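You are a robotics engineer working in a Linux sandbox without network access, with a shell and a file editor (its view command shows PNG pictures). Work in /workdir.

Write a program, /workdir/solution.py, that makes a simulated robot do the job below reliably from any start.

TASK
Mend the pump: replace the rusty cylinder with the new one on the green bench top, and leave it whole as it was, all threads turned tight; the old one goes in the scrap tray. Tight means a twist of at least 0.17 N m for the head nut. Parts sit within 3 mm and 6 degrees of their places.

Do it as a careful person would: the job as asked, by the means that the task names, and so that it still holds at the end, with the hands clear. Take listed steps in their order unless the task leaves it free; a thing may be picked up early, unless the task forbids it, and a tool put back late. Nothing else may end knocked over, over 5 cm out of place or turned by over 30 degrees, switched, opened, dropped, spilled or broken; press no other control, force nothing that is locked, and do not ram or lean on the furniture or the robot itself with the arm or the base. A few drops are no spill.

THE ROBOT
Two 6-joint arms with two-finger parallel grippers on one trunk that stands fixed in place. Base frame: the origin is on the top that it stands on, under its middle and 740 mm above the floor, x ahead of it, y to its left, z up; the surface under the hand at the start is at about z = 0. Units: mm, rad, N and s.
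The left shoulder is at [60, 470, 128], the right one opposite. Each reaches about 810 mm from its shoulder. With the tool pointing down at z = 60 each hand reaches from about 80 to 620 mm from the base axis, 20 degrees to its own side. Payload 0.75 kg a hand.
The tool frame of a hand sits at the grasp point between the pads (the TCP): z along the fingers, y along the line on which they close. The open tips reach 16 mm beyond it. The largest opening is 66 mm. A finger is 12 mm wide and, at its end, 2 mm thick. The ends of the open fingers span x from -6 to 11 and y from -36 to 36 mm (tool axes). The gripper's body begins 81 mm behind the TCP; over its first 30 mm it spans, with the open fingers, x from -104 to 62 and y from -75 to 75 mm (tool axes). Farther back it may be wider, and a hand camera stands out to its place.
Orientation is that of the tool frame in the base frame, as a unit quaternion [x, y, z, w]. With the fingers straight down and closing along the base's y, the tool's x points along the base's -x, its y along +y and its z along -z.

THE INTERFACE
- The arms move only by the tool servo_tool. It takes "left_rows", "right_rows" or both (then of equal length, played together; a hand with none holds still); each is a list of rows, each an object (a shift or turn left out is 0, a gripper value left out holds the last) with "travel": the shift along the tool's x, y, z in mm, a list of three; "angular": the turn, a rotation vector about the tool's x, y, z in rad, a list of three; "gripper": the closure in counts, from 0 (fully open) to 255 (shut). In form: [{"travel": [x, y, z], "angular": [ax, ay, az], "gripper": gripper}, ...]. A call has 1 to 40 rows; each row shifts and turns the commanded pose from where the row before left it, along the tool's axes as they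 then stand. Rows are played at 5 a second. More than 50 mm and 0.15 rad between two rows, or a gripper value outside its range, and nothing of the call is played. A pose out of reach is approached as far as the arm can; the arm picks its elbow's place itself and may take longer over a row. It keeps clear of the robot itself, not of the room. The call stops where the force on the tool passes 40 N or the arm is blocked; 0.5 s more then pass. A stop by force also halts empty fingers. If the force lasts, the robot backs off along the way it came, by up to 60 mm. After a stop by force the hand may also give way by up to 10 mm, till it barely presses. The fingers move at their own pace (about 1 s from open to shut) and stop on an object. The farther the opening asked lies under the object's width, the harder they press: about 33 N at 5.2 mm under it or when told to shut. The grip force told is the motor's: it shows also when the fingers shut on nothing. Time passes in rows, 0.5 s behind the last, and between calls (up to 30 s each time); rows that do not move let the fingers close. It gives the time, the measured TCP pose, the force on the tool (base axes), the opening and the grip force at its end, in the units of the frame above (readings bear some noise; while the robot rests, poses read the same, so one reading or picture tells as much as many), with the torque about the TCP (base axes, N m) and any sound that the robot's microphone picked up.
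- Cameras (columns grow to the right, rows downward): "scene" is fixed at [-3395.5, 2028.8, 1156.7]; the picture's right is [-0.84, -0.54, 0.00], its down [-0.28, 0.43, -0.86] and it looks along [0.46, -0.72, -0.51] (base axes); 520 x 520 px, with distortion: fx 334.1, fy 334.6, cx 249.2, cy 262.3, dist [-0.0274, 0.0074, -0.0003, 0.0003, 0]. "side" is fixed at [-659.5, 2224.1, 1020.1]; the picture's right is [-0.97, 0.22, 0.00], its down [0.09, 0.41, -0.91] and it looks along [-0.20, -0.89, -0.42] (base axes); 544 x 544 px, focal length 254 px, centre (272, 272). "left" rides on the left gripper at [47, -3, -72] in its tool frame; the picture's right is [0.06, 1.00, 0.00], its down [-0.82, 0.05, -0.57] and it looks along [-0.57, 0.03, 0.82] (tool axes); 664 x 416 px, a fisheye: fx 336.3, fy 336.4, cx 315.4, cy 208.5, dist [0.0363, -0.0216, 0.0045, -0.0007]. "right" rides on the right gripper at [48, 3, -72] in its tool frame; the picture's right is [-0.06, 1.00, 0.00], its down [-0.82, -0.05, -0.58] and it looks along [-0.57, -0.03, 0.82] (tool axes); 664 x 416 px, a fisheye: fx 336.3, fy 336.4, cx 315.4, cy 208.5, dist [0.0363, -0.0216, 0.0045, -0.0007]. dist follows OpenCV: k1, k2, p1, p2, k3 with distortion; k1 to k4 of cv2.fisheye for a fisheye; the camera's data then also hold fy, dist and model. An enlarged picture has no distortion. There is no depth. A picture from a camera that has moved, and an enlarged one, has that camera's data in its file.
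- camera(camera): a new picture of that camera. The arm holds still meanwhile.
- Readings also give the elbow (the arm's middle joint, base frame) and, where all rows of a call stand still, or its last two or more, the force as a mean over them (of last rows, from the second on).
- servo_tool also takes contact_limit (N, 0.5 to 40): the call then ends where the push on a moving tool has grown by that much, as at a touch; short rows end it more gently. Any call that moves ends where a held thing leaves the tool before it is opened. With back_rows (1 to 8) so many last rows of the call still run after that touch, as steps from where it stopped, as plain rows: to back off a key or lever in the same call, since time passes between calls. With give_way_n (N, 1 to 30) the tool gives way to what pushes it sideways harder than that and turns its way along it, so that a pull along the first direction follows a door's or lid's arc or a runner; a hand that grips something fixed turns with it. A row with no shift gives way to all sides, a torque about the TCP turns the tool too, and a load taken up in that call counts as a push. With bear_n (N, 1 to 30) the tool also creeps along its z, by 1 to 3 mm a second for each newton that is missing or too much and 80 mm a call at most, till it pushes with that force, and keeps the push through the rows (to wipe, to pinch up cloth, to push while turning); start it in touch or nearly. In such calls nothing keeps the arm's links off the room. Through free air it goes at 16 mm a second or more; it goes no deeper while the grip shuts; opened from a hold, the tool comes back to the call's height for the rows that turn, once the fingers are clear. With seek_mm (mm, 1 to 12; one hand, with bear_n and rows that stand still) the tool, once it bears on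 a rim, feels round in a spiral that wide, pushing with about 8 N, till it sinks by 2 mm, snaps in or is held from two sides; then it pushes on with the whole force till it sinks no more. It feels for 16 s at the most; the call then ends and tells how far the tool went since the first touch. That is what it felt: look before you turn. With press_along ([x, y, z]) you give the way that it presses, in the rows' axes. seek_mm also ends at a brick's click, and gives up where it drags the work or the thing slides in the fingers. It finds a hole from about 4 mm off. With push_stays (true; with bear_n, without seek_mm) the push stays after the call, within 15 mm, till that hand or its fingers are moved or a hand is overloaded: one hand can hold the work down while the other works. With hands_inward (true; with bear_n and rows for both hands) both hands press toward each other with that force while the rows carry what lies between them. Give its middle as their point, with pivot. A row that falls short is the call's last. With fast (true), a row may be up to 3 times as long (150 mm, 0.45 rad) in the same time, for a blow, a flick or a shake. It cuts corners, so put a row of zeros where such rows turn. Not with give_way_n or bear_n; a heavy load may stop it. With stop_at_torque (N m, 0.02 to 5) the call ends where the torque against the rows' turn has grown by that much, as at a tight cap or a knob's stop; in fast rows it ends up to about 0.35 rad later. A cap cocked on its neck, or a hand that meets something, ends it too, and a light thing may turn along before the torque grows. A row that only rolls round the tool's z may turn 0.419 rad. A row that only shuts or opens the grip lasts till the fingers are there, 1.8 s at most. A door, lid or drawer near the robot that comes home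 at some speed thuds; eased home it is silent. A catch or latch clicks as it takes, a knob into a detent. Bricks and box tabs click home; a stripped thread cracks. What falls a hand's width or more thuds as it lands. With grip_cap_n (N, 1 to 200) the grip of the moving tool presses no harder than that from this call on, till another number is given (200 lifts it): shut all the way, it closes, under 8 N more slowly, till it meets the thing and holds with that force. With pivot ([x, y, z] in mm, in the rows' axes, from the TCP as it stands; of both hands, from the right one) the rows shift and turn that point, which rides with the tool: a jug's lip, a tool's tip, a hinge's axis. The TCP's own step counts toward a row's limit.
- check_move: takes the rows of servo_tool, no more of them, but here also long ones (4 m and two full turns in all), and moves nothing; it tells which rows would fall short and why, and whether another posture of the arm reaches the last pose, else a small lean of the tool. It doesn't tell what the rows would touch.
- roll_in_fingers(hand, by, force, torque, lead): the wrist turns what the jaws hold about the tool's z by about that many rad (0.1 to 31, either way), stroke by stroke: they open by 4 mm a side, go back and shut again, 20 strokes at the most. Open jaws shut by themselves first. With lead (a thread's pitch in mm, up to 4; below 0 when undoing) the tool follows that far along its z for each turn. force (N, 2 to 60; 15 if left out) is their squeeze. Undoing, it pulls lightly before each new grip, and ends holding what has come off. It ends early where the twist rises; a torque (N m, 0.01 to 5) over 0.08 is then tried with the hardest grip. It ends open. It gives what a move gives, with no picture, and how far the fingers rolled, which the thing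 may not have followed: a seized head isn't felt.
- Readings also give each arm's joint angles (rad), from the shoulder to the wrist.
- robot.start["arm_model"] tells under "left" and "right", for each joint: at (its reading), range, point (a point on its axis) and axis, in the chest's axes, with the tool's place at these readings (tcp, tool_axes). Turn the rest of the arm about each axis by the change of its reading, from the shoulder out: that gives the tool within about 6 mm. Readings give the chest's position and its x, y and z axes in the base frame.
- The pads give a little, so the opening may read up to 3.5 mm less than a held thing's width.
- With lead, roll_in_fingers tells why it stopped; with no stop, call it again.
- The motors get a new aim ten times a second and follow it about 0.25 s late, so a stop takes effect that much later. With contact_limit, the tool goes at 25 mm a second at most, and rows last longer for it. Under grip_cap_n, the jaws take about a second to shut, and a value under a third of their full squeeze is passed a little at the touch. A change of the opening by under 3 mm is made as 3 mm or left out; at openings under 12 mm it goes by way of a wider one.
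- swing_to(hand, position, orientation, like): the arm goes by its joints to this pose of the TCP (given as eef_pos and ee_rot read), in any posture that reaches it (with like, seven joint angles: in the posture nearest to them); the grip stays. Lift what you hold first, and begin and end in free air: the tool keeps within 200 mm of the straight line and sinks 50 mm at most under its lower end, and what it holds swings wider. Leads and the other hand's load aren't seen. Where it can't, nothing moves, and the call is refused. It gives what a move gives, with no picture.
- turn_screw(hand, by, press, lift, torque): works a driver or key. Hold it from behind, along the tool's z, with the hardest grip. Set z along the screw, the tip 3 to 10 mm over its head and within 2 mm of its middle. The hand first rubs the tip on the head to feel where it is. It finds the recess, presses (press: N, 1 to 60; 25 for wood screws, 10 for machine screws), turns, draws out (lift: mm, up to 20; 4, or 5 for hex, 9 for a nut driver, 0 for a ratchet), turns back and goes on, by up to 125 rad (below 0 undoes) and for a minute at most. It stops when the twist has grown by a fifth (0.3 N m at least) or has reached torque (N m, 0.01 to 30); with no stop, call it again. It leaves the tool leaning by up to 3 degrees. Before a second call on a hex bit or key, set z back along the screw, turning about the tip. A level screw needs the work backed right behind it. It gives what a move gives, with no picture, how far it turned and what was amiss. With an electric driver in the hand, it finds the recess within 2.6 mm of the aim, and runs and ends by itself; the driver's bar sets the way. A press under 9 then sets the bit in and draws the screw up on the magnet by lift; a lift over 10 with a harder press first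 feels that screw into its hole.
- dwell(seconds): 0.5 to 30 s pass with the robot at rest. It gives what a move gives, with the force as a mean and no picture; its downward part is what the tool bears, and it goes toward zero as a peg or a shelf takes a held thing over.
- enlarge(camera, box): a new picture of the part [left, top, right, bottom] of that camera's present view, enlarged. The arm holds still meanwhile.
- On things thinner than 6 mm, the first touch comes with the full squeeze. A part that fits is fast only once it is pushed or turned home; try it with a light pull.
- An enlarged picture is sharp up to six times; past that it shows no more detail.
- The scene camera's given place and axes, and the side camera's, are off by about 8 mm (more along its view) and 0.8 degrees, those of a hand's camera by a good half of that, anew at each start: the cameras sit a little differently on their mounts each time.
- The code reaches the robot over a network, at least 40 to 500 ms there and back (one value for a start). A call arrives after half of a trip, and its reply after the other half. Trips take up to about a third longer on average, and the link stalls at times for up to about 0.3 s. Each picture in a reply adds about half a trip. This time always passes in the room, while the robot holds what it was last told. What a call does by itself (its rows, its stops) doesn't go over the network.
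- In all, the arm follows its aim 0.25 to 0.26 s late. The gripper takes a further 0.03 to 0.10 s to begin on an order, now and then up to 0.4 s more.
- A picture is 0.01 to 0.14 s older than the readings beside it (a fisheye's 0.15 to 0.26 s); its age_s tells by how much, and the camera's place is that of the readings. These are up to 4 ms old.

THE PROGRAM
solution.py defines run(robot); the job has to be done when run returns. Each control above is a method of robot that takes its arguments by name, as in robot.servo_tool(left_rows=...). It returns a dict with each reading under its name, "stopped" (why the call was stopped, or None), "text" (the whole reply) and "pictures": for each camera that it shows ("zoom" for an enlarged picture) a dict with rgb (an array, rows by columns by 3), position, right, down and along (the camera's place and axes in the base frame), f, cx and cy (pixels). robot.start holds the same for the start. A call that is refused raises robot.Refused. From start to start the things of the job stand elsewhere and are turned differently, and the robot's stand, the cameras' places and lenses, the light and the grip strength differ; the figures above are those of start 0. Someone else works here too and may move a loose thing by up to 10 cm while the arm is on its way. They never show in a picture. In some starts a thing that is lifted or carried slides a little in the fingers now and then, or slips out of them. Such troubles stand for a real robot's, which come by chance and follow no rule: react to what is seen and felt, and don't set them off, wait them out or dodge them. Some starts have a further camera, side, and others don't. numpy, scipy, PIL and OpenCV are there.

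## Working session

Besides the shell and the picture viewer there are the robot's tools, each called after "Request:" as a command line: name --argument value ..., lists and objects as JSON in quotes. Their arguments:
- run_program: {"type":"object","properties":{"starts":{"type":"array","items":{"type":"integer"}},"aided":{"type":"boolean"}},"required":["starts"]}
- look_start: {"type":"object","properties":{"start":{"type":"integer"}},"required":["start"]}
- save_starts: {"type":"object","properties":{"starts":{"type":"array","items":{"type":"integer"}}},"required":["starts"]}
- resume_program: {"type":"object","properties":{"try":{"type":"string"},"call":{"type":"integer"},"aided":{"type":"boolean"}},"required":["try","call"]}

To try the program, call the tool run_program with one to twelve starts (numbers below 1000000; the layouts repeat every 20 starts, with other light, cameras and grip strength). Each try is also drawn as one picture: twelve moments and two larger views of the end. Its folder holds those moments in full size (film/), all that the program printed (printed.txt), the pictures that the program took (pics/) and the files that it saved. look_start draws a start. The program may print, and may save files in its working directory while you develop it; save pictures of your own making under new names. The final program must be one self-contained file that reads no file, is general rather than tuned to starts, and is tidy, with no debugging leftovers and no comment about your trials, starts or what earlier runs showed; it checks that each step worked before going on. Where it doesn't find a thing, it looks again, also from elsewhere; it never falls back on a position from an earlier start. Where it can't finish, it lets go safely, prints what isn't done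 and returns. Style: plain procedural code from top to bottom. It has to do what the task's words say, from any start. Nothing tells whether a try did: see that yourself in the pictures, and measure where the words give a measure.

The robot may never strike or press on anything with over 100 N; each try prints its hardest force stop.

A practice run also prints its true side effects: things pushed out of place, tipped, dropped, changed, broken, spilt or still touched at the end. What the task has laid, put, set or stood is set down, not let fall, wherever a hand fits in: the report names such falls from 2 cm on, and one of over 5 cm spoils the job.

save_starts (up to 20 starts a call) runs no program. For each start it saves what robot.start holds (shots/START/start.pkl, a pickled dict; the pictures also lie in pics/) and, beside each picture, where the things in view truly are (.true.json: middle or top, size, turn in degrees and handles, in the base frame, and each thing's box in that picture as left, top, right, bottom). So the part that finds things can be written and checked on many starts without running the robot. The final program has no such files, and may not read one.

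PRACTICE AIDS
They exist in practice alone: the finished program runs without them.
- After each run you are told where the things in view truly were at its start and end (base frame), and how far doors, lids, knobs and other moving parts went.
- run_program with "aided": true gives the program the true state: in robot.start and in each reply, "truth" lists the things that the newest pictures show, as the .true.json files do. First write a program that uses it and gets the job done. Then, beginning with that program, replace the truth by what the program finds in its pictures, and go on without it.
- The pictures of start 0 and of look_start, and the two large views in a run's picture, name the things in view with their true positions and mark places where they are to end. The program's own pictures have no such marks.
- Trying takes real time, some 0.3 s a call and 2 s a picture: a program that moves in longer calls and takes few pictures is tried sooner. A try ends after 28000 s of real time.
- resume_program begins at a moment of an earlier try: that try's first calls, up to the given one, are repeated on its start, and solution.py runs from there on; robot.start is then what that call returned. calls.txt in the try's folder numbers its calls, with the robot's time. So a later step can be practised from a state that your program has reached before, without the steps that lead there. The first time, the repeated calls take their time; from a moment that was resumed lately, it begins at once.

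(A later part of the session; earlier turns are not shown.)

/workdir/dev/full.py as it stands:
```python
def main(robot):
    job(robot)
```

```bash
cd /workdir; ./build.sh dev/full.py; cat src/y_dev.py; cat ev.sh tw.sh; ls runs | tail -8; df -h /workdir | tail -1
```

```text
# ---------------------------------------------------------------- dev harness
import pickle, time, copy, traceback
np.set_printoptions(suppress=True, precision=2, linewidth=200)
LOG = []
LAST = [None]
DEV = {"calls": 0, "pics": 0, "clock": 0, "fuse": None, "out": []}


def mm(step):
    return f"{np.round(step[:3], 1)} {np.degrees(step[3:]).round(1)}"


def say(*a):
    DEV["out"].append(f"[{DEV['calls']} p{DEV['pics']}] " + " ".join(str(x) for x in a))


def light(v):
    return {k: x for k, x in v.items() if k not in ("rider", "bare")}


def trace(kind, arm, picture, text, extra=()):
    if kind != "locate" or float(text.split()[0]) < 0.7 or DEV.get("loud"):
        say("  ", kind, arm["name"], text)
    LOG.append({"kind": kind, "hand": arm["name"], "pic": picture.get("id"), "call": DEV["calls"], "text": text,
                "eye": picture["eye"].copy(), "mount": arm["mount"], "opening": arm["opening"], "joints": arm["joints"],
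                "cam": {k: v for k, v in picture.items() if k in ("f", "fy", "cx", "cy", "dist", "model")},
                "scene": {k: light(v) for k, v in arm["scene"].items() if v["state"] in ("fixed", "loose")},
                "held": [light(v) for v in picture["hand"]],
                "extra": [light(v) for v in extra], "truth": picture.get("truth")})


class Spy:
    def __init__(self, robot):
        self.robot, self.start, self.Refused = robot, robot.start, robot.Refused

    def __getattr__(self, name):
        def call(**k):
            dropped = None
            for arm in DEV.get("arms", []):
                key = arm["name"] + "_rows"
                if name == "servo_tool" and key in k and arm["load"] and DEV["fuse"] is not None:
                    for i, row in enumerate(k[key]):
                        DEV["fuse"] -= norm(row.get("travel", [0, 0, 0]))
                        if DEV["fuse"] < 0:
                            k[key] = k[key][:i] + [{**row, "gripper": counts(arm["opening"] + 12)}] + k[key][i + 1:i + 3]
                            DEV["fuse"], dropped = None, key
                            break
            r = getattr(self.robot, name)(**k)
            DEV["calls"] += 1
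            if dropped:
                r["stopped"] = "DEV DROP: the held thing left the tool"
            for c in r["pictures"].values():
                DEV["pics"] += 1
                c["id"] = DEV["pics"]
                c["truth"] = r.get("truth")
                LAST[0] = c
            DEV["clock"] = r.get("clock", DEV["clock"])
            odd = [l for l in r["text"].split("\n") if not l.startswith(("clock", "left_", "right_", "chest", "stops so far", "left joints", "right joints", "truth", "every row", "head pan"))]
            if name not in ("camera", "enlarge") and (odd or r["stopped"]):
                say("  !", name, r["stopped"] or "", [o for o in odd if o != r["stopped"]])
            LOG.append({"kind": "call", "name": name, "call": DEV["calls"], "args": k,
                        "reply": {a: b for a, b in r.items() if a not in ("pictures", "text", "truth")}})
            return r
        return call


def dump(path, state):
    with open(path, "wb") as f:
        p = pickle.Pickler(f)
        p.persistent_id = lambda o: "ROBOT" if isinstance(o, Spy) else None
        p.dump((state, DEV.get("origin")))


def checkpoint(name, state):
    dump(f"ck_{name}.pkl", state)
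    say("CHECKPOINT", name)


def restore(path, robot):
    with open(path, "rb") as f:
        p = pickle.Unpickler(f)
        p.persistent_load = lambda i: robot
        state, DEV["origin"] = p.load()
        for arm in state:
            arm.setdefault("stops", 0)
            arm.setdefault("bench", {}).setdefault("wall", 315)
            arm["bench"].setdefault("edge", -215)
            for v in arm.get("scene", {}).values():
                for k, x in (pump_body() if v["kind"] == "body" else globals()[v["kind"] + "_shape"](np.eye(4))).items():
                    v.setdefault(k, x)
        return state


ALIAS = {"nut": ["head nut"], "gasket": ["head gasket", "head cover"], "cover": ["head cover"], "plate": ["valve plate", "outlet valve"],
         "valve": ["outlet valve"], "pipe": ["copper pipe"], "cylinder": ["cylinder", "rusty cylinder"], "tray": ["scrap tray"]}


def set_origin(arm):
    o = -arm["calibration"][:2]
    DEV["origin"] = np.array([round((o[0] - 25) / 50) * 50 + 25, round((o[1] - 30) / 50) * 50 + 30, 0])
    say("origin", DEV["origin"], o)


def true_things(picture, kind):
    t = picture.get("truth") or []
    if isinstance(t, dict):
        t = t.get("things", [])
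    o = DEV.get("origin", np.zeros(3))
    t = [{**x, "centre": np.subtract(x["centre"], o)} for x in t if x["name"] in ALIAS[kind]]
    return [x for x in t if abs(x["centre"][1] + 95) > 2 or kind == "pipe" or x["centre"][2] < 120 or x["tilt"] > 3]


def truth(picture, shape):
    t = true_things(picture, shape["kind"])
    if t:
        say("   truth", "; ".join(f"{x['name']} {x['centre'].astype(int)} {x['yaw']:.0f}/{x['tilt']}" for x in t))


def slack(arm):
    return f"F {arm['reply'][arm['name'] + '_ft_force']} slack {((arm['aim'] - arm['joints']) * 1000).round().astype(int)} open {arm['opening']}"


job = run
STEPS = (park_pipe, strip_head, scrap_cylinder, fit_cylinder, build_head, fit_nuts, fit_pipe)


def run(robot):
    try:
        main(Spy(robot))
    except BaseException as e:
        say(traceback.format_exc())
        print("EXC", repr(e)[:100])
    LOG.append({"kind": "end", "pics": DEV["pics"]})
    pickle.dump(LOG, open("log.pkl", "wb"))
    open("dev.txt", "w").write("\n".join(DEV["out"]) + "\n")
#!/bin/bash
# usage: ev.sh RUN [extra pattern]  -- the events of a run
d=$(ls -d /workdir/runs/$1* | head -1); grep -E "SETBACK|closely|set right|  ! |Trouble|Error|guess|standing${2:+|$2}" $d/dev.txt | grep -v "head pan" | awk '/guess/{if(++g>2)next} !/guess/{g=0} {print}' | cut -c1-${W:-190}
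#!/bin/bash
for d in /workdir/runs/$1*; do python3 - $d <<'P'
import sys,re
d=sys.argv[1];t=open(d+'/dev.txt').read()
L=[[float(x) for x in m.split()] for m in re.findall(r'tighten \[([^\]]*)\]',t)]
keep=[l for i,l in enumerate(L) if not any(m[:len(l)]==l and len(m)>len(l) for m in L[i+1:])]
st=re.findall(r'standing (\w)\w+ ([\d.]+ \d+)',t)
print(d.split('/')[-1],*[f"[{len(l)}: b{round(100*sorted(l[:9])[len(l[:9])//2])} "+' '.join(f'{round(x*100):d}' for x in l[-5:])+']' for l in keep],len(st),'above',len(re.findall(' above ',t)),'stops',len(re.findall(r'  ! ',t)))
P
done
037_start101
037_start102
037_start103
038_start104
038_start105
038_start106
038_start107
038_start108
/dev/vda        252G  4.4G   77G   6% /
```

Request:
run_program --starts '[104,108,110,111]' --aided true

```text
start 104: the program ran to its end; ended at 1482 s after 744 calls; force stops 0; side effects: none; picture: runs/039_start104/film.png
truly, at the start (base frame, mm): cylinder middle [164.0, -298.0, 25.0], turned 40.0 degrees; valve plate middle [125.0, 75.0, 154.0], turned -90.0 degrees; head gasket middle [125.0, 75.0, 160.0], turned -90.0 degrees; head cover middle [125.0, 75.0, 176.0], turned -90.0 degrees; valve plate middle [125.0, -115.0, 154.0], turned -90.0 degrees; head gasket middle [125.0, -115.0, 160.0], turned -90.0 degrees; head cover middle [125.0, -115.0, 175.0], turned -90.0 degrees; copper pipe middle [125.0, -20.0, 203.0], turned -90.0 degrees; head nut middle [164.0, 75.0, 194.0], turned -90.0 degrees; head nut middle [86.0, -115.0, 194.0], turned -90.0 degrees; head nut middle [164.0, -115.0, 194.0], turned -90.0 degrees; rusty cylinder middle [125.0, 75.0, 125.0], turned -90.0 degrees; pump scrap top [111.0, 282.0, 4.0], turned -121.0 degrees; leaflet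 middle [322.0, -326.0, 133.0], turned -91.0 degrees; chip shield middle [150.0, 690.0, 29.0], turned 0.0 degrees; scrap tray middle [111.0, 282.0, 13.0], turned -121.0 degrees
truly, at the end (base frame, mm): cylinder middle [125.0, 76.0, 125.0], turned 89.0 degrees; valve plate middle [125.0, 75.0, 154.0], turned -90.0 degrees; head gasket middle [125.0, 76.0, 160.0], turned -90.0 degrees; head cover middle [125.0, 76.0, 176.0], turned -90.0 degrees; cylinder middle [125.0, -115.0, 125.0], turned -90.0 degrees; valve plate middle [125.0, -115.0, 154.0], turned -90.0 degrees; head gasket middle [125.0, -115.0, 160.0], turned -90.0 degrees; head cover middle [125.0, -115.0, 175.0], turned -90.0 degrees; copper pipe middle [126.0, -114.0, 189.0], turned -180.0 degrees; head nut middle [45.0, -44.0, 11.0], turned 97.0 degrees; head nut middle [281.0, 80.0, 10.0], turned 109.0 degrees; head nut middle [86.0, -115.0, 194.0], turned -90.0 degrees; head nut middle [164.0, -115.0, 194.0], turned -90.0 degrees; rusty cylinder middle [112.0, 283.0, 29.0], turned -90.0 degrees; pump scrap top [111.0, 282.0, 4.0], turned -121.0 degrees; leaflet middle [322.0, -326.0, 133.0], turned -91.0 degrees
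Setback: the nut slipped out of the fingers.
Setback: the gasket slipped out of the fingers.
Setback: the gasket slipped out of the fingers.
Setback: the nut lies where no hand gets at it.
Setback: the nut lies where no hand gets at it.
Setback: the nut lies where no hand gets at it.
Setback: the nut lies where no hand gets at it.
Setback: the nut lies where no hand gets at it.
Setback: the nut lies where no hand gets at it.
Setback: the nut lies where no hand gets at it.
Setback: the nut lies where no hand gets at it.
Setback: the nut lies where no hand gets at it.
Setback: the nut lies where no hand gets at it.
Stopped: there were too many setbacks. Not done: fit nuts, fit pipe.

start 108: the program ran to its end; ended at 1007 s after 527 calls; force stops 0; side effects: none; picture: runs/039_start108/film.png
truly, at the start (base frame, mm): cylinder middle [206.0, -213.0, 25.0], turned 109.0 degrees; head gasket middle [175.0, 125.0, 160.0], turned -90.0 degrees; head cover middle [175.0, 125.0, 176.0], turned -90.0 degrees; cylinder middle [175.0, -65.0, 125.0], turned -90.0 degrees; valve plate middle [175.0, -65.0, 154.0], turned -90.0 degrees; head gasket middle [175.0, -65.0, 160.0], turned -90.0 degrees; head cover middle [175.0, -65.0, 175.0], turned -90.0 degrees; copper pipe middle [175.0, 30.0, 203.0], turned -90.0 degrees; head nut middle [136.0, 125.0, 194.0], turned -90.0 degrees; head nut middle [214.0, 125.0, 194.0], turned -90.0 degrees; head nut middle [214.0, -65.0, 194.0], turned -90.0 degrees; rusty cylinder middle [175.0, 125.0, 125.0], turned -90.0 degrees; pump scrap top [300.0, 250.0, 4.0], turned -70.0 degrees; scrap tray middle [300.0, 250.0, 13.0], turned -70.0 degrees; leaflet middle [400.0, -229.0, 133.0], turned -90.0 degrees
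truly, at the end (base frame, mm): cylinder middle [174.0, 125.0, 125.0], turned 85.0 degrees; valve plate middle [175.0, 124.0, 154.0], turned -90.0 degrees; head gasket middle [176.0, 125.0, 160.0], turned -90.0 degrees; head cover middle [176.0, 125.0, 175.0], turned -90.0 degrees; cylinder middle [175.0, -65.0, 125.0], turned -90.0 degrees; valve plate middle [175.0, -65.0, 154.0], turned -90.0 degrees; head gasket middle [175.0, -65.0, 160.0], turned -90.0 degrees; head cover middle [175.0, -65.0, 175.0], turned -90.0 degrees; copper pipe middle [175.0, 30.0, 203.0], turned -90.0 degrees; head nut middle [136.0, 125.0, 194.0], turned -14.0 degrees; head nut middle [214.0, 125.0, 194.0], turned -13.0 degrees; head nut middle [136.0, -65.0, 194.0], turned -90.0 degrees; head nut middle [214.0, -65.0, 194.0], turned -90.0 degrees; rusty cylinder middle [300.0, 249.0, 29.0], turned -90.0 degrees; pump scrap top [300.0, 250.0, 4.0], turned -70.0 degrees; leaflet middle [400.0, -229.0, 133.0], turned -90.0 degrees
The pump is mended.

start 110: the program ran to its end; ended at 1207 s after 546 calls; force stops 0; side effects: none; picture: runs/039_start110/film.png
truly, at the start (base frame, mm): cylinder middle [96.0, -288.0, 25.0], turned 46.0 degrees; valve plate middle [125.0, 75.0, 154.0], turned -90.0 degrees; head gasket middle [125.0, 75.0, 160.0], turned -90.0 degrees; head cover middle [125.0, 75.0, 176.0], turned -90.0 degrees; cylinder middle [125.0, -115.0, 125.0], turned -90.0 degrees; valve plate middle [125.0, -115.0, 154.0], turned -90.0 degrees; head gasket middle [125.0, -115.0, 160.0], turned -90.0 degrees; head cover middle [125.0, -115.0, 175.0], turned -90.0 degrees; copper pipe middle [125.0, -20.0, 203.0], turned -90.0 degrees; head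 nut middle [86.0, 75.0, 194.0], turned -90.0 degrees; head nut middle [164.0, 75.0, 194.0], turned -90.0 degrees; head nut middle [86.0, -115.0, 194.0], turned -90.0 degrees; head nut middle [164.0, -115.0, 194.0], turned -90.0 degrees; rusty cylinder middle [125.0, 75.0, 125.0], turned -90.0 degrees; pump scrap top [108.0, 280.0, 4.0], turned -118.0 degrees; leaflet middle [349.0, -303.0, 133.0], turned -90.0 degrees
truly, at the end (base frame, mm): cylinder middle [125.0, 75.0, 125.0], turned 17.0 degrees; valve plate middle [125.0, 75.0, 154.0], turned -90.0 degrees; head gasket middle [125.0, 76.0, 160.0], turned -90.0 degrees; head cover middle [125.0, 75.0, 175.0], turned -90.0 degrees; cylinder middle [125.0, -115.0, 125.0], turned -90.0 degrees; valve plate middle [125.0, -115.0, 154.0], turned -90.0 degrees; head gasket middle [125.0, -115.0, 160.0], turned -90.0 degrees; head cover middle [125.0, -115.0, 175.0], turned -90.0 degrees; copper pipe middle [125.0, -20.0, 203.0], turned -90.0 degrees; head nut middle [86.0, 75.0, 194.0], turned -40.0 degrees; head nut middle [164.0, 75.0, 194.0], turned 90.0 degrees; head nut middle [86.0, -115.0, 194.0], turned -90.0 degrees; head nut middle [164.0, -115.0, 194.0], turned -90.0 degrees; rusty cylinder middle [107.0, 278.0, 29.0], turned -90.0 degrees; pump scrap top [108.0, 280.0, 4.0], turned -118.0 degrees; leaflet middle [349.0, -303.0, 133.0], turned -90.0 degrees
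The pump is mended.

start 111: the program ran to its end; ended at 1291 s after 661 calls; force stops 0; side effects: none; picture: runs/039_start111/film.png
truly, at the start (base frame, mm): cylinder middle [153.0, -361.0, 25.0], turned -144.0 degrees; head gasket middle [125.0, 25.0, 160.0], turned -90.0 degrees; head cover middle [125.0, 25.0, 176.0], turned -90.0 degrees; cylinder middle [125.0, -165.0, 125.0], turned -90.0 degrees; valve plate middle [125.0, -165.0, 154.0], turned -90.0 degrees; head gasket middle [125.0, -165.0, 160.0], turned -90.0 degrees; head cover middle [125.0, -165.0, 175.0], turned -90.0 degrees; copper pipe middle [125.0, -70.0, 203.0], turned -90.0 degrees; head nut middle [86.0, 25.0, 194.0], turned -90.0 degrees; head nut middle [164.0, 25.0, 194.0], turned -90.0 degrees; head nut middle [86.0, -165.0, 194.0], turned -90.0 degrees; head nut middle [164.0, -165.0, 194.0], turned -90.0 degrees; rusty cylinder middle [125.0, 25.0, 125.0], turned -90.0 degrees; pump scrap top [36.0, 189.0, 4.0], turned -60.0 degrees; leaflet middle [330.0, -401.0, 133.0], turned -91.0 degrees; chip shield middle [150.0, 640.0, 29.0], turned 0.0 degrees
truly, at the end (base frame, mm): cylinder middle [125.0, 25.0, 125.0], turned -19.0 degrees; valve plate middle [125.0, 24.0, 154.0], turned -90.0 degrees; head gasket middle [125.0, 25.0, 160.0], turned -90.0 degrees; head cover middle [125.0, 25.0, 175.0], turned -90.0 degrees; cylinder middle [125.0, -165.0, 125.0], turned -90.0 degrees; valve plate middle [125.0, -165.0, 154.0], turned -90.0 degrees; head gasket middle [125.0, -165.0, 160.0], turned -90.0 degrees; head cover middle [125.0, -165.0, 175.0], turned -90.0 degrees; copper pipe middle [125.0, -70.0, 203.0], turned -90.0 degrees; head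 nut middle [86.0, 25.0, 194.0], turned 21.0 degrees; head nut middle [164.0, 25.0, 194.0], turned 53.0 degrees; head nut middle [86.0, -165.0, 194.0], turned -90.0 degrees; head nut middle [164.0, -165.0, 194.0], turned -90.0 degrees; rusty cylinder middle [35.0, 190.0, 29.0], turned -45.0 degrees; pump scrap top [36.0, 189.0, 4.0], turned -60.0 degrees; leaflet middle [330.0, -401.0, 133.0], turned -91.0 degrees
Setback: the nut slipped out of the fingers.
The pump is mended.
```

```bash
cd /workdir; W=170 ./ev.sh 039_start104 "CHECK" | head -70; ./tw.sh 039
```

```text
[36 p16]   standing tray 0.89 793 [-14. 302.  12.] 1
[36 p16]   standing cylinder 0.72 544 [  39. -278.   26.] 0
[36 p16] CHECKPOINT take_stock
[58 p21] CHECKPOINT park_pipe
[90 p25]   ! servo_tool stopped in row 6 (left hand): the held thing left the tool; the commanded pose is now the measured one []
[90 p25] SETBACK strip_head the nut slipped out of the fingers
[90 p25] CHECKPOINT call90
[103 p29]   guess nut 4 0.65 0.30 [  55. -279.   56.] 31
[113 p32] closely nut 3 0.50 0.32 [  63. -284.   54.] 118
[113 p32]   guess nut 4 0.61 0.29 [  53. -284.   53.] 34
[113 p32]   guess nut 4 0.70 0.20 [  2.  95. 183.] 12
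[123 p35] closely nut 3 0.47 0.29 [ -0.  98. 192.] 148
[123 p35]   guess nut 4 0.70 0.20 [ -1.  96. 184.] 6
[123 p35]   guess nut 4 0.58 0.28 [  54. -275.   51.] 144
[130 p37] closely nut 2 0.41 0.29 [  94. -399.   29.] 12
[130 p37]   guess nut 4 0.55 0.14 [  40. -353.   21.] 33
[130 p37]   guess nut 4 0.42 0.23 [  54. -263.   60.] 148
[153 p44] closely nut 3 0.71 0.53 [-83. -22.  13.] 64
[222 p53] SETBACK strip_head the gasket slipped out of the fingers
[222 p53] CHECKPOINT call222
[237 p57]   guess gasket 4 0.87 0.29 [ -0.  95. 159.] 3
[246 p60] closely gasket 3 0.47 0.11 [  1.  94. 157.] 116
[246 p60]   guess gasket 4 0.82 0.28 [ -1.  95. 160.] 3
[246 p60]   guess gasket 4 0.89 0.21 [ -0.  95. 159.] 177
[256 p63] closely gasket 3 0.47 0.17 [-25.  93. 159.] 179
[256 p63]   guess gasket 4 0.46 0.12 [ 15. 100. 174.] 171
[256 p63]   guess gasket 4 0.55 0.04 [ -2.  92. 123.] 44
[265 p66] closely gasket 3 0.72 0.25 [ -0.  94. 160.] 0
[319 p79] CHECKPOINT strip_head
[342 p85] CHECKPOINT scrap_cylinder
[377 p94] CHECKPOINT fit_cylinder
[422 p104]   ! servo_tool stopped in row 9 (left hand): the held thing left the tool; the commanded pose is now the measured one ['heard: thud']
[422 p104] SETBACK build_head the gasket slipped out of the fingers
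[422 p104] CHECKPOINT call422
[435 p108]   guess gasket 4 0.95 0.67 [157. 224.   3.] 0
[444 p111] closely gasket 3 0.83 0.57 [157. 224.   2.] 0
[523 p131] CHECKPOINT build_head
[523 p131] SETBACK fit_nuts the nut lies where no hand gets at it
[523 p131] CHECKPOINT call523
[536 p135]   guess nut 4 0.67 0.50 [-82. -22.  13.] 70
[545 p138] closely nut 3 0.77 0.63 [-83. -21.  13.] 67
[546 p138] SETBACK fit_nuts the nut lies where no hand gets at it
[546 p138] CHECKPOINT call546
[558 p142]   guess nut 4 0.65 0.49 [-82. -22.  16.] 65
[567 p145] closely nut 3 0.67 0.50 [-83. -22.  13.] 66
[568 p145] SETBACK fit_nuts the nut lies where no hand gets at it
[568 p145] CHECKPOINT call568
[580 p149]   guess nut 4 0.60 0.45 [-83. -21.  13.] 67
[589 p152] closely nut 3 0.73 0.56 [-83. -21.  13.] 65
[590 p152] SETBACK fit_nuts the nut lies where no hand gets at it
[590 p152] CHECKPOINT call590
[602 p156]   guess nut 4 0.74 0.29 [ 44.  69. 171.] 87
[612 p159] closely nut 3 0.52 0.30 [ 40.  78. 191.] 60
[612 p159]   guess nut 4 0.61 0.45 [-82. -21.  13.] 65
[622 p162] closely nut 3 0.67 0.53 [-83. -22.  13.] 65
[623 p162] SETBACK fit_nuts the nut lies where no hand gets at it
[623 p162] CHECKPOINT call623
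[635 p166]   guess nut 4 0.65 0.46 [-82. -22.  13.] 69
[644 p169] closely nut 3 0.74 0.52 [-82. -20.  12.] 65
[645 p169] SETBACK fit_nuts the nut lies where no hand gets at it
[645 p169] CHECKPOINT call645
[657 p173]   guess nut 4 0.75 0.28 [ 44.  69. 171.] 86
[667 p176] closely nut 3 0.60 0.21 [ 38.  72. 103.] 68
[667 p176]   guess nut 4 0.60 0.45 [-83. -22.  13.] 69
[677 p179] closely nut 3 0.73 0.56 [-82. -21.  13.] 65
[678 p179] SETBACK fit_nuts the nut lies where no hand gets at it
[678 p179] CHECKPOINT call678
[690 p183]   guess nut 4 0.65 0.49 [-81. -21.  14.] 66
[699 p186] closely nut 3 0.69 0.50 [-83. -22.  13.] 66
[700 p186] SETBACK fit_nuts the nut lies where no hand gets at it
039_start104 2 above 6 stops 2
039_start108 [27: b5 28 28 31 32 37] [22: b4 6 7 10 17 45] 2 above 6 stops 0
039_start110 [18: b11 16 16 28 44 44] [29: b4 23 7 12 28 40] 2 above 6 stops 0
039_start111 [27: b6 21 32 25 36 35] [20: b4 11 8 9 19 52] 2 above 7 stops 1
```

View /workdir/runs/039_start104/film.png

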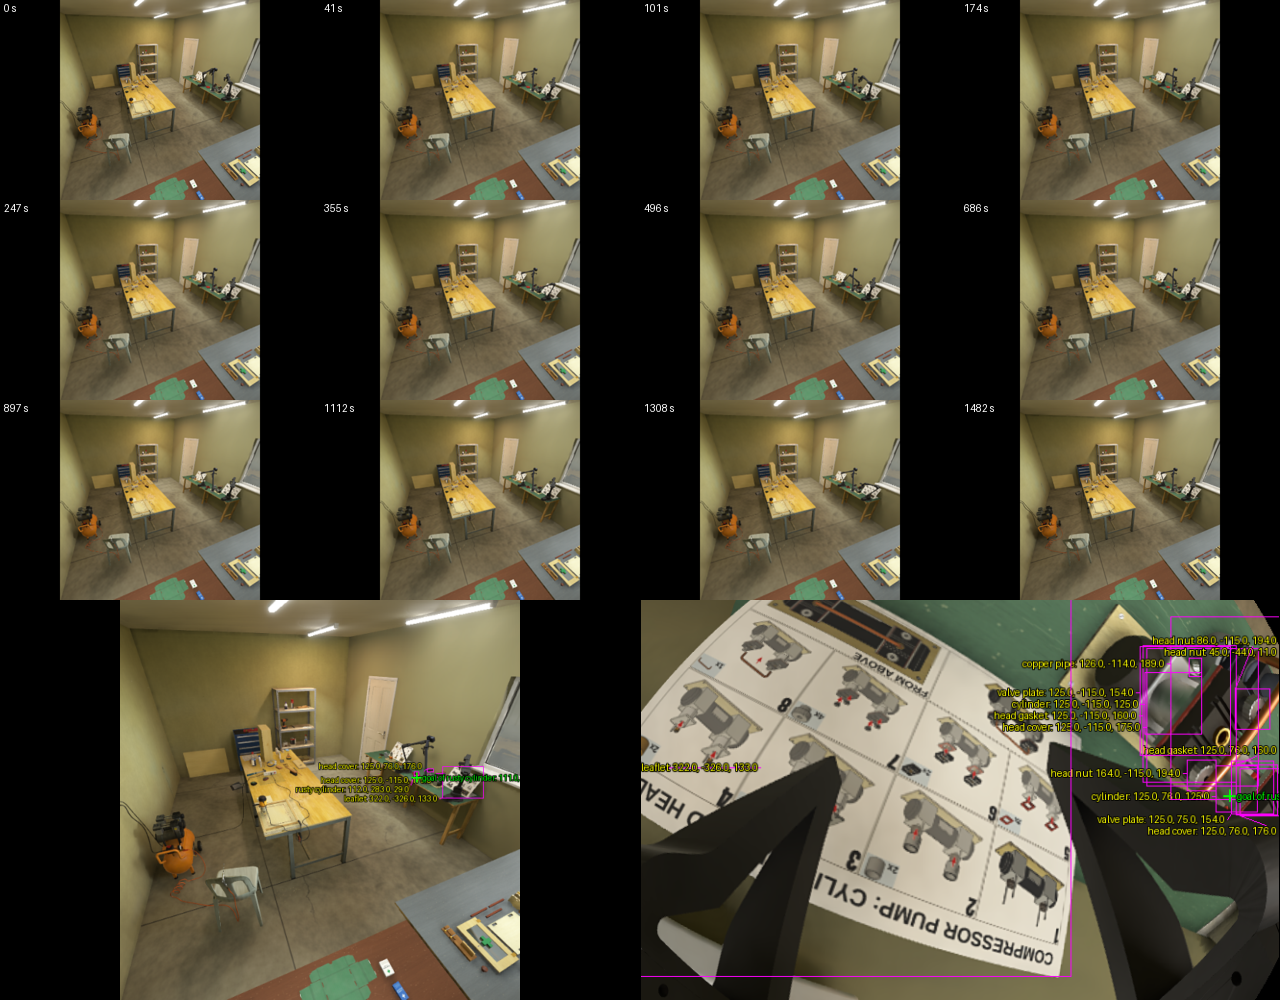

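```bash
cd /workdir; export OMP_NUM_THREADS=1; python3 dev/view.py 039_start104 a.png 2 1 raw 135 136 137 138; ls v | head -3; sed -n 1,60p dev/view.py
```

```text
a.png
b.png
c.png
"""usage: view.py run out cols scale spec...   spec = picid[:x0,y0,x1,y1][:raw]  (pictures shown rotated by 180)"""
import sys,glob,os,pickle; sys.path.insert(0,'/workdir')
import numpy as np,cv2
from PIL import Image
import solution as S
np.set_printoptions(suppress=True,precision=2,linewidth=200)
def rundir(run):
    return run if os.path.isdir(run) else sorted(glob.glob(f'/workdir/runs/{run}*'))[0]
def getlog(run): return pickle.load(open(rundir(run)+'/log.pkl','rb'))
def picfiles(run):
    fs=sorted(glob.glob(rundir(run)+'/pics/*.png'),key=lambda f:int(os.path.basename(f).split('_')[0]))
    n=[d for d in getlog(run) if d['kind']=='end']
    return fs[-n[0]['pics']:] if n else [f for f in fs if not os.path.basename(f).startswith('000')]
def getpic(run,i,L=None,k=-1):
    L=L or getlog(run);ds=[d for d in L if d.get('pic')==i]
    rgb=np.array(Image.open(picfiles(run)[i-1]).convert('RGB'))
    if not ds: return {'rgb':rgb},None
    d=ds[k];p={**d['cam'],'rgb':rgb,'eye':d['eye'],'hand':d['held'],'id':i}
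    if d['cam'].get('model')=='fisheye': p['open']=S.open_pixels(p,d['opening'],d['mount'])
    return p,d
def draw(p,d,scale=2,box=None,raw=False,pts=(),label=''):
    im=p['rgb'];H,W=im.shape[:2];x0,y0,x1,y1=box or (0,0,W,H)
    im=cv2.resize(im[y0:y1,x0:x1],None,fx=scale,fy=scale,interpolation=cv2.INTER_CUBIC)
    sets=list(pts)
    if d and not raw:
        scr=[*d['scene'].values(),*d['held']]
        for shapes,col in((list(d['scene'].values()),(0,255,0)),(d['held'],(0,200,255)),(d['extra'],(255,0,255))):
            if shapes: sets.append((S.visible_edges(p,shapes,scr if col!=(255,0,255) else scr+d['extra'])[:,:3],col))
        sets.append((S.visible_edges(p,d['held'][:1],[])[:,:3],(0,200,255)))
    for P,col in sets:
        if len(P)==0: continue
        for u,v in S.project(p,S.carry(S.inv(p['eye']),np.atleast_2d(P))):
            if abs(u)<3000 and abs(v)<3000: cv2.circle(im,(int(((u-x0+.5)*scale-.5)*16),int(((v-y0+.5)*scale-.5)*16)),14,col,-1,cv2.LINE_AA,4)
    im=np.ascontiguousarray(im[::-1,::-1])
    cv2.putText(im,label,(4,14),0,.45,(255,255,0))
    return im
def tile(ims,cols,out):
    h=max(i.shape[0] for i in ims);w=max(i.shape[1] for i in ims)
    W=np.zeros((h*((len(ims)+cols-1)//cols),w*cols,3),np.uint8)
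    for k,i in enumerate(ims): W[k//cols*h:k//cols*h+i.shape[0],k%cols*w:k%cols*w+i.shape[1]]=i
    Image.fromarray(W).save('/workdir/v/'+out)
if __name__=='__main__':
    run,out,cols,scale=sys.argv[1:5];L=getlog(run);ims=[];box0=None;raw0=False
    for spec in sys.argv[5:]:
        if spec.startswith('box='): box0=tuple(map(int,spec[4:].split(',')));continue
        if spec=='raw': raw0=True;continue
        a=spec.split(':');box=box0;raw=raw0 or 'raw' in a
        for q in a[1:]:
            if ',' in q: box=tuple(map(int,q.split(',')))
        ids=range(int(a[0].split('-')[0]),int(a[0].split('-')[-1])+1)
        for i in ids:
            p,d=getpic(run,i,L);ims.append(draw(p,d,float(scale),box,raw,label=f"p{i} {d['kind']+' '+d['text'][:12] if d else ''}"))
    tile(ims,int(cols),out)
```

View /workdir/v/a.png

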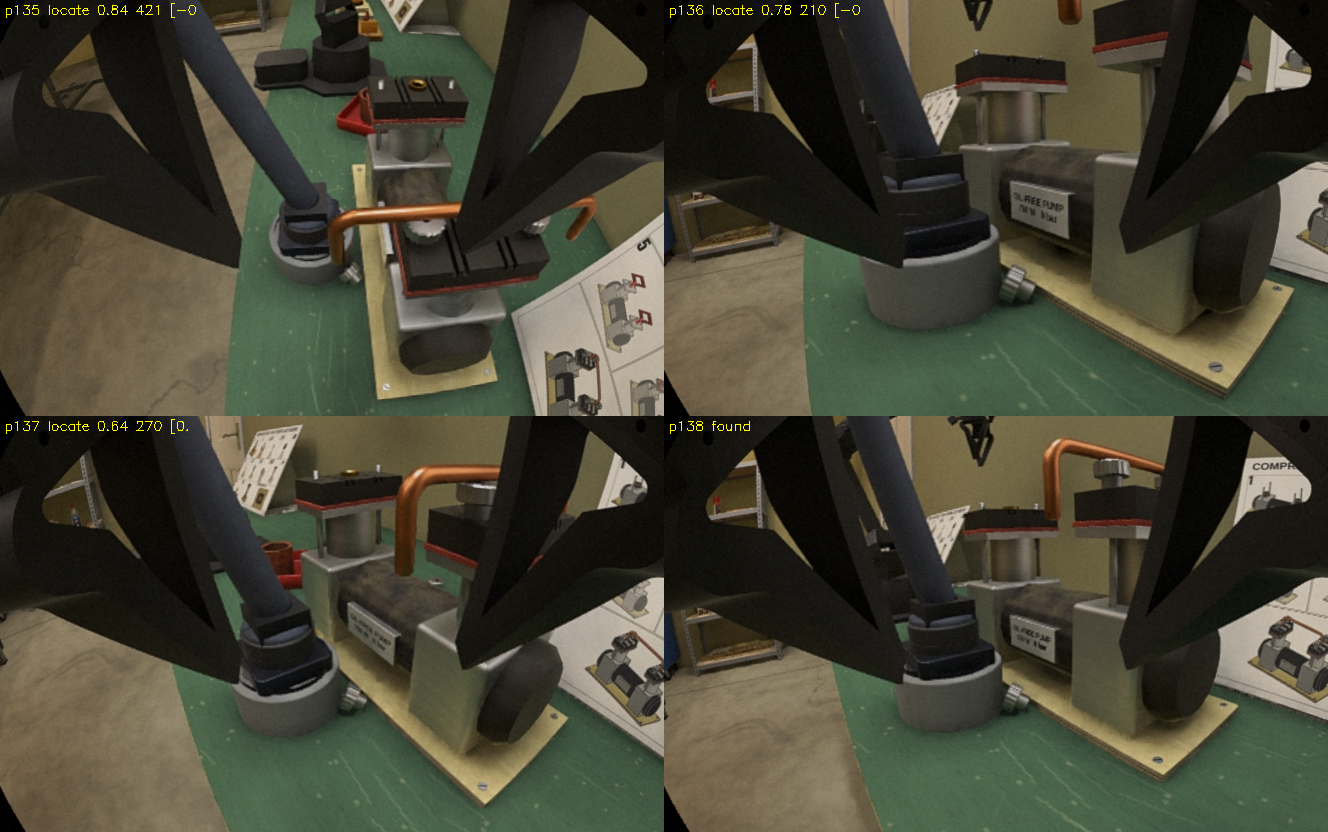

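Request:
run_program --starts '[112,113,114,115]' --aided true

```text
start 112: the program ran to its end; ended at 1098 s after 534 calls; force stops 0; side effects: none; picture: runs/040_start112/film.png
truly, at the start (base frame, mm): cylinder middle [128.0, -305.0, 25.0], turned -133.0 degrees; valve plate middle [175.0, 125.0, 154.0], turned -90.0 degrees; head gasket middle [175.0, 125.0, 160.0], turned -90.0 degrees; head cover middle [175.0, 125.0, 176.0], turned -90.0 degrees; cylinder middle [175.0, -65.0, 125.0], turned -90.0 degrees; valve plate middle [175.0, -65.0, 154.0], turned -90.0 degrees; head gasket middle [175.0, -65.0, 160.0], turned -90.0 degrees; head cover middle [175.0, -65.0, 175.0], turned -90.0 degrees; copper pipe middle [175.0, 30.0, 203.0], turned -90.0 degrees; head nut middle [136.0, 125.0, 194.0], turned -90.0 degrees; head nut middle [214.0, 125.0, 194.0], turned -90.0 degrees; head nut middle [136.0, -65.0, 194.0], turned -90.0 degrees; head nut middle [214.0, -65.0, 194.0], turned -90.0 degrees; rusty cylinder middle [175.0, 125.0, 125.0], turned -90.0 degrees; pump scrap top [307.0, 260.0, 4.0], turned -106.0 degrees; scrap tray middle [307.0, 260.0, 13.0], turned -106.0 degrees
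truly, at the end (base frame, mm): cylinder middle [175.0, 126.0, 125.0], turned -39.0 degrees; valve plate middle [175.0, 125.0, 154.0], turned -90.0 degrees; head gasket middle [174.0, 126.0, 160.0], turned -90.0 degrees; head cover middle [174.0, 126.0, 175.0], turned -90.0 degrees; cylinder middle [175.0, -65.0, 125.0], turned -90.0 degrees; valve plate middle [175.0, -65.0, 154.0], turned -90.0 degrees; head gasket middle [175.0, -65.0, 160.0], turned -90.0 degrees; head cover middle [175.0, -65.0, 175.0], turned -90.0 degrees; copper pipe middle [174.0, 30.0, 203.0], turned -90.0 degrees; head nut middle [136.0, 125.0, 194.0], turned 48.0 degrees; head nut middle [214.0, 125.0, 194.0], turned 46.0 degrees; head nut middle [136.0, -65.0, 194.0], turned -90.0 degrees; head nut middle [214.0, -65.0, 194.0], turned -90.0 degrees; rusty cylinder middle [306.0, 259.0, 29.0], turned -90.0 degrees; pump scrap top [307.0, 260.0, 4.0], turned -106.0 degrees; leaflet middle [371.0, -169.0, 133.0], turned -87.0 degrees
The pump is mended.

start 113: the program ran to its end; ended at 1020 s after 558 calls; force stops 0; side effects: none; picture: runs/040_start113/film.png
truly, at the start (base frame, mm): cylinder middle [54.0, -264.0, 25.0], turned -119.0 degrees; valve plate middle [175.0, 25.0, 154.0], turned -90.0 degrees; head gasket middle [175.0, 25.0, 160.0], turned -90.0 degrees; head cover middle [175.0, 25.0, 176.0], turned -90.0 degrees; cylinder middle [175.0, -165.0, 125.0], turned -90.0 degrees; head gasket middle [175.0, -165.0, 160.0], turned -90.0 degrees; head cover middle [175.0, -165.0, 175.0], turned -90.0 degrees; copper pipe middle [175.0, -70.0, 203.0], turned -90.0 degrees; head nut middle [136.0, 25.0, 194.0], turned -90.0 degrees; head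 nut middle [214.0, 25.0, 194.0], turned -90.0 degrees; head nut middle [136.0, -165.0, 194.0], turned -90.0 degrees; head nut middle [214.0, -165.0, 194.0], turned -90.0 degrees; rusty cylinder middle [175.0, 25.0, 125.0], turned -90.0 degrees; pump scrap top [135.0, 202.0, 4.0], turned -121.0 degrees; leaflet middle [375.0, -423.0, 133.0], turned -91.0 degrees; chip shield middle [200.0, 640.0, 29.0], turned 0.0 degrees
truly, at the end (base frame, mm): cylinder middle [175.0, 25.0, 125.0], turned 133.0 degrees; valve plate middle [174.0, 25.0, 154.0], turned -90.0 degrees; head gasket middle [176.0, 24.0, 160.0], turned -90.0 degrees; head cover middle [176.0, 25.0, 175.0], turned -90.0 degrees; cylinder middle [175.0, -165.0, 125.0], turned -90.0 degrees; valve plate middle [175.0, -165.0, 154.0], turned -90.0 degrees; head gasket middle [175.0, -165.0, 160.0], turned -90.0 degrees; head cover middle [175.0, -165.0, 175.0], turned -90.0 degrees; copper pipe middle [176.0, -70.0, 203.0], turned -90.0 degrees; head nut middle [136.0, 25.0, 194.0], turned -16.0 degrees; head nut middle [214.0, 25.0, 194.0], turned -10.0 degrees; head nut middle [136.0, -165.0, 194.0], turned -90.0 degrees; head nut middle [214.0, -165.0, 194.0], turned -90.0 degrees; rusty cylinder middle [135.0, 202.0, 29.0], turned -90.0 degrees; pump scrap top [135.0, 202.0, 4.0], turned -121.0 degrees; leaflet middle [375.0, -423.0, 133.0], turned -91.0 degrees
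The pump is mended.

start 114: the program ran to its end; ended at 1172 s after 563 calls; force stops 0; side effects: none; picture: runs/040_start114/film.png
truly, at the start (base frame, mm): cylinder middle [70.0, -255.0, 25.0], turned 145.0 degrees; valve plate middle [125.0, 125.0, 154.0], turned -90.0 degrees; head gasket middle [125.0, 125.0, 160.0], turned -90.0 degrees; head cover middle [125.0, 125.0, 176.0], turned -90.0 degrees; cylinder middle [125.0, -65.0, 125.0], turned -90.0 degrees; valve plate middle [125.0, -65.0, 154.0], turned -90.0 degrees; head gasket middle [125.0, -65.0, 160.0], turned -90.0 degrees; head cover middle [125.0, -65.0, 175.0], turned -90.0 degrees; copper pipe middle [125.0, 30.0, 203.0], turned -90.0 degrees; head nut middle [86.0, 125.0, 194.0], turned -90.0 degrees; head nut middle [164.0, 125.0, 194.0], turned -90.0 degrees; head nut middle [86.0, -65.0, 194.0], turned -90.0 degrees; head nut middle [164.0, -65.0, 194.0], turned -90.0 degrees; rusty cylinder middle [125.0, 125.0, 125.0], turned -90.0 degrees; pump scrap top [283.0, 216.0, 4.0], turned -81.0 degrees; scrap tray middle [283.0, 216.0, 13.0], turned -81.0 degrees
truly, at the end (base frame, mm): cylinder middle [125.0, 124.0, 125.0], turned 166.0 degrees; valve plate middle [125.0, 125.0, 154.0], turned -90.0 degrees; head gasket middle [125.0, 125.0, 160.0], turned -90.0 degrees; head cover middle [125.0, 125.0, 175.0], turned -90.0 degrees; cylinder middle [125.0, -65.0, 125.0], turned -90.0 degrees; valve plate middle [125.0, -65.0, 154.0], turned -90.0 degrees; head gasket middle [125.0, -65.0, 160.0], turned -90.0 degrees; head cover middle [125.0, -65.0, 175.0], turned -90.0 degrees; copper pipe middle [125.0, 31.0, 203.0], turned -90.0 degrees; head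 nut middle [86.0, 125.0, 194.0], turned 18.0 degrees; head nut middle [164.0, 125.0, 194.0], turned 126.0 degrees; head nut middle [86.0, -65.0, 194.0], turned -90.0 degrees; head nut middle [164.0, -65.0, 194.0], turned -90.0 degrees; rusty cylinder middle [281.0, 216.0, 29.0], turned -90.0 degrees; pump scrap top [283.0, 216.0, 4.0], turned -81.0 degrees; leaflet middle [330.0, -208.0, 133.0], turned -94.0 degrees
Setback: the cylinder slipped out of the fingers.
The pump is mended.

start 115: the program ran to its end; ended at 1343 s after 705 calls; force stops 0; side effects: none; picture: runs/040_start115/film.png
truly, at the start (base frame, mm): cylinder middle [119.0, -272.0, 25.0], turned -68.0 degrees; valve plate middle [125.0, 75.0, 154.0], turned -90.0 degrees; head gasket middle [125.0, 75.0, 160.0], turned -90.0 degrees; head cover middle [125.0, 75.0, 176.0], turned -90.0 degrees; cylinder middle [125.0, -115.0, 125.0], turned -90.0 degrees; valve plate middle [125.0, -115.0, 154.0], turned -90.0 degrees; head gasket middle [125.0, -115.0, 160.0], turned -90.0 degrees; head cover middle [125.0, -115.0, 175.0], turned -90.0 degrees; copper pipe middle [125.0, -20.0, 203.0], turned -90.0 degrees; head nut middle [86.0, 75.0, 194.0], turned -90.0 degrees; head nut middle [164.0, 75.0, 194.0], turned -90.0 degrees; head nut middle [86.0, -115.0, 194.0], turned -90.0 degrees; head nut middle [164.0, -115.0, 194.0], turned -90.0 degrees; rusty cylinder middle [125.0, 75.0, 125.0], turned -90.0 degrees; pump scrap top [167.0, 274.0, 4.0], turned -60.0 degrees; leaflet middle [317.0, -307.0, 133.0], turned -94.0 degrees
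truly, at the end (base frame, mm): cylinder middle [125.0, 75.0, 125.0], turned -94.0 degrees; valve plate middle [125.0, 75.0, 154.0], turned -90.0 degrees; head gasket middle [125.0, 75.0, 160.0], turned -89.0 degrees; head cover middle [125.0, 76.0, 175.0], turned -90.0 degrees; cylinder middle [125.0, -115.0, 125.0], turned -90.0 degrees; valve plate middle [125.0, -115.0, 154.0], turned -90.0 degrees; head gasket middle [125.0, -115.0, 160.0], turned -90.0 degrees; head cover middle [125.0, -115.0, 175.0], turned -90.0 degrees; copper pipe middle [126.0, -20.0, 203.0], turned -90.0 degrees; head nut middle [86.0, 75.0, 194.0], turned -16.0 degrees; head nut middle [164.0, 75.0, 194.0], turned 46.0 degrees; head nut middle [86.0, -115.0, 194.0], turned -90.0 degrees; head nut middle [164.0, -115.0, 194.0], turned -90.0 degrees; rusty cylinder middle [168.0, 274.0, 29.0], turned -91.0 degrees; pump scrap top [167.0, 274.0, 4.0], turned -60.0 degrees; leaflet middle [317.0, -307.0, 133.0], turned -94.0 degrees
Setback: the gasket slipped out of the fingers.
Setback: the cylinder slipped out of the fingers.
Setback: the cylinder slipped out of the fingers.
Setback: the gasket is not where it was.
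The pump is mended.
```

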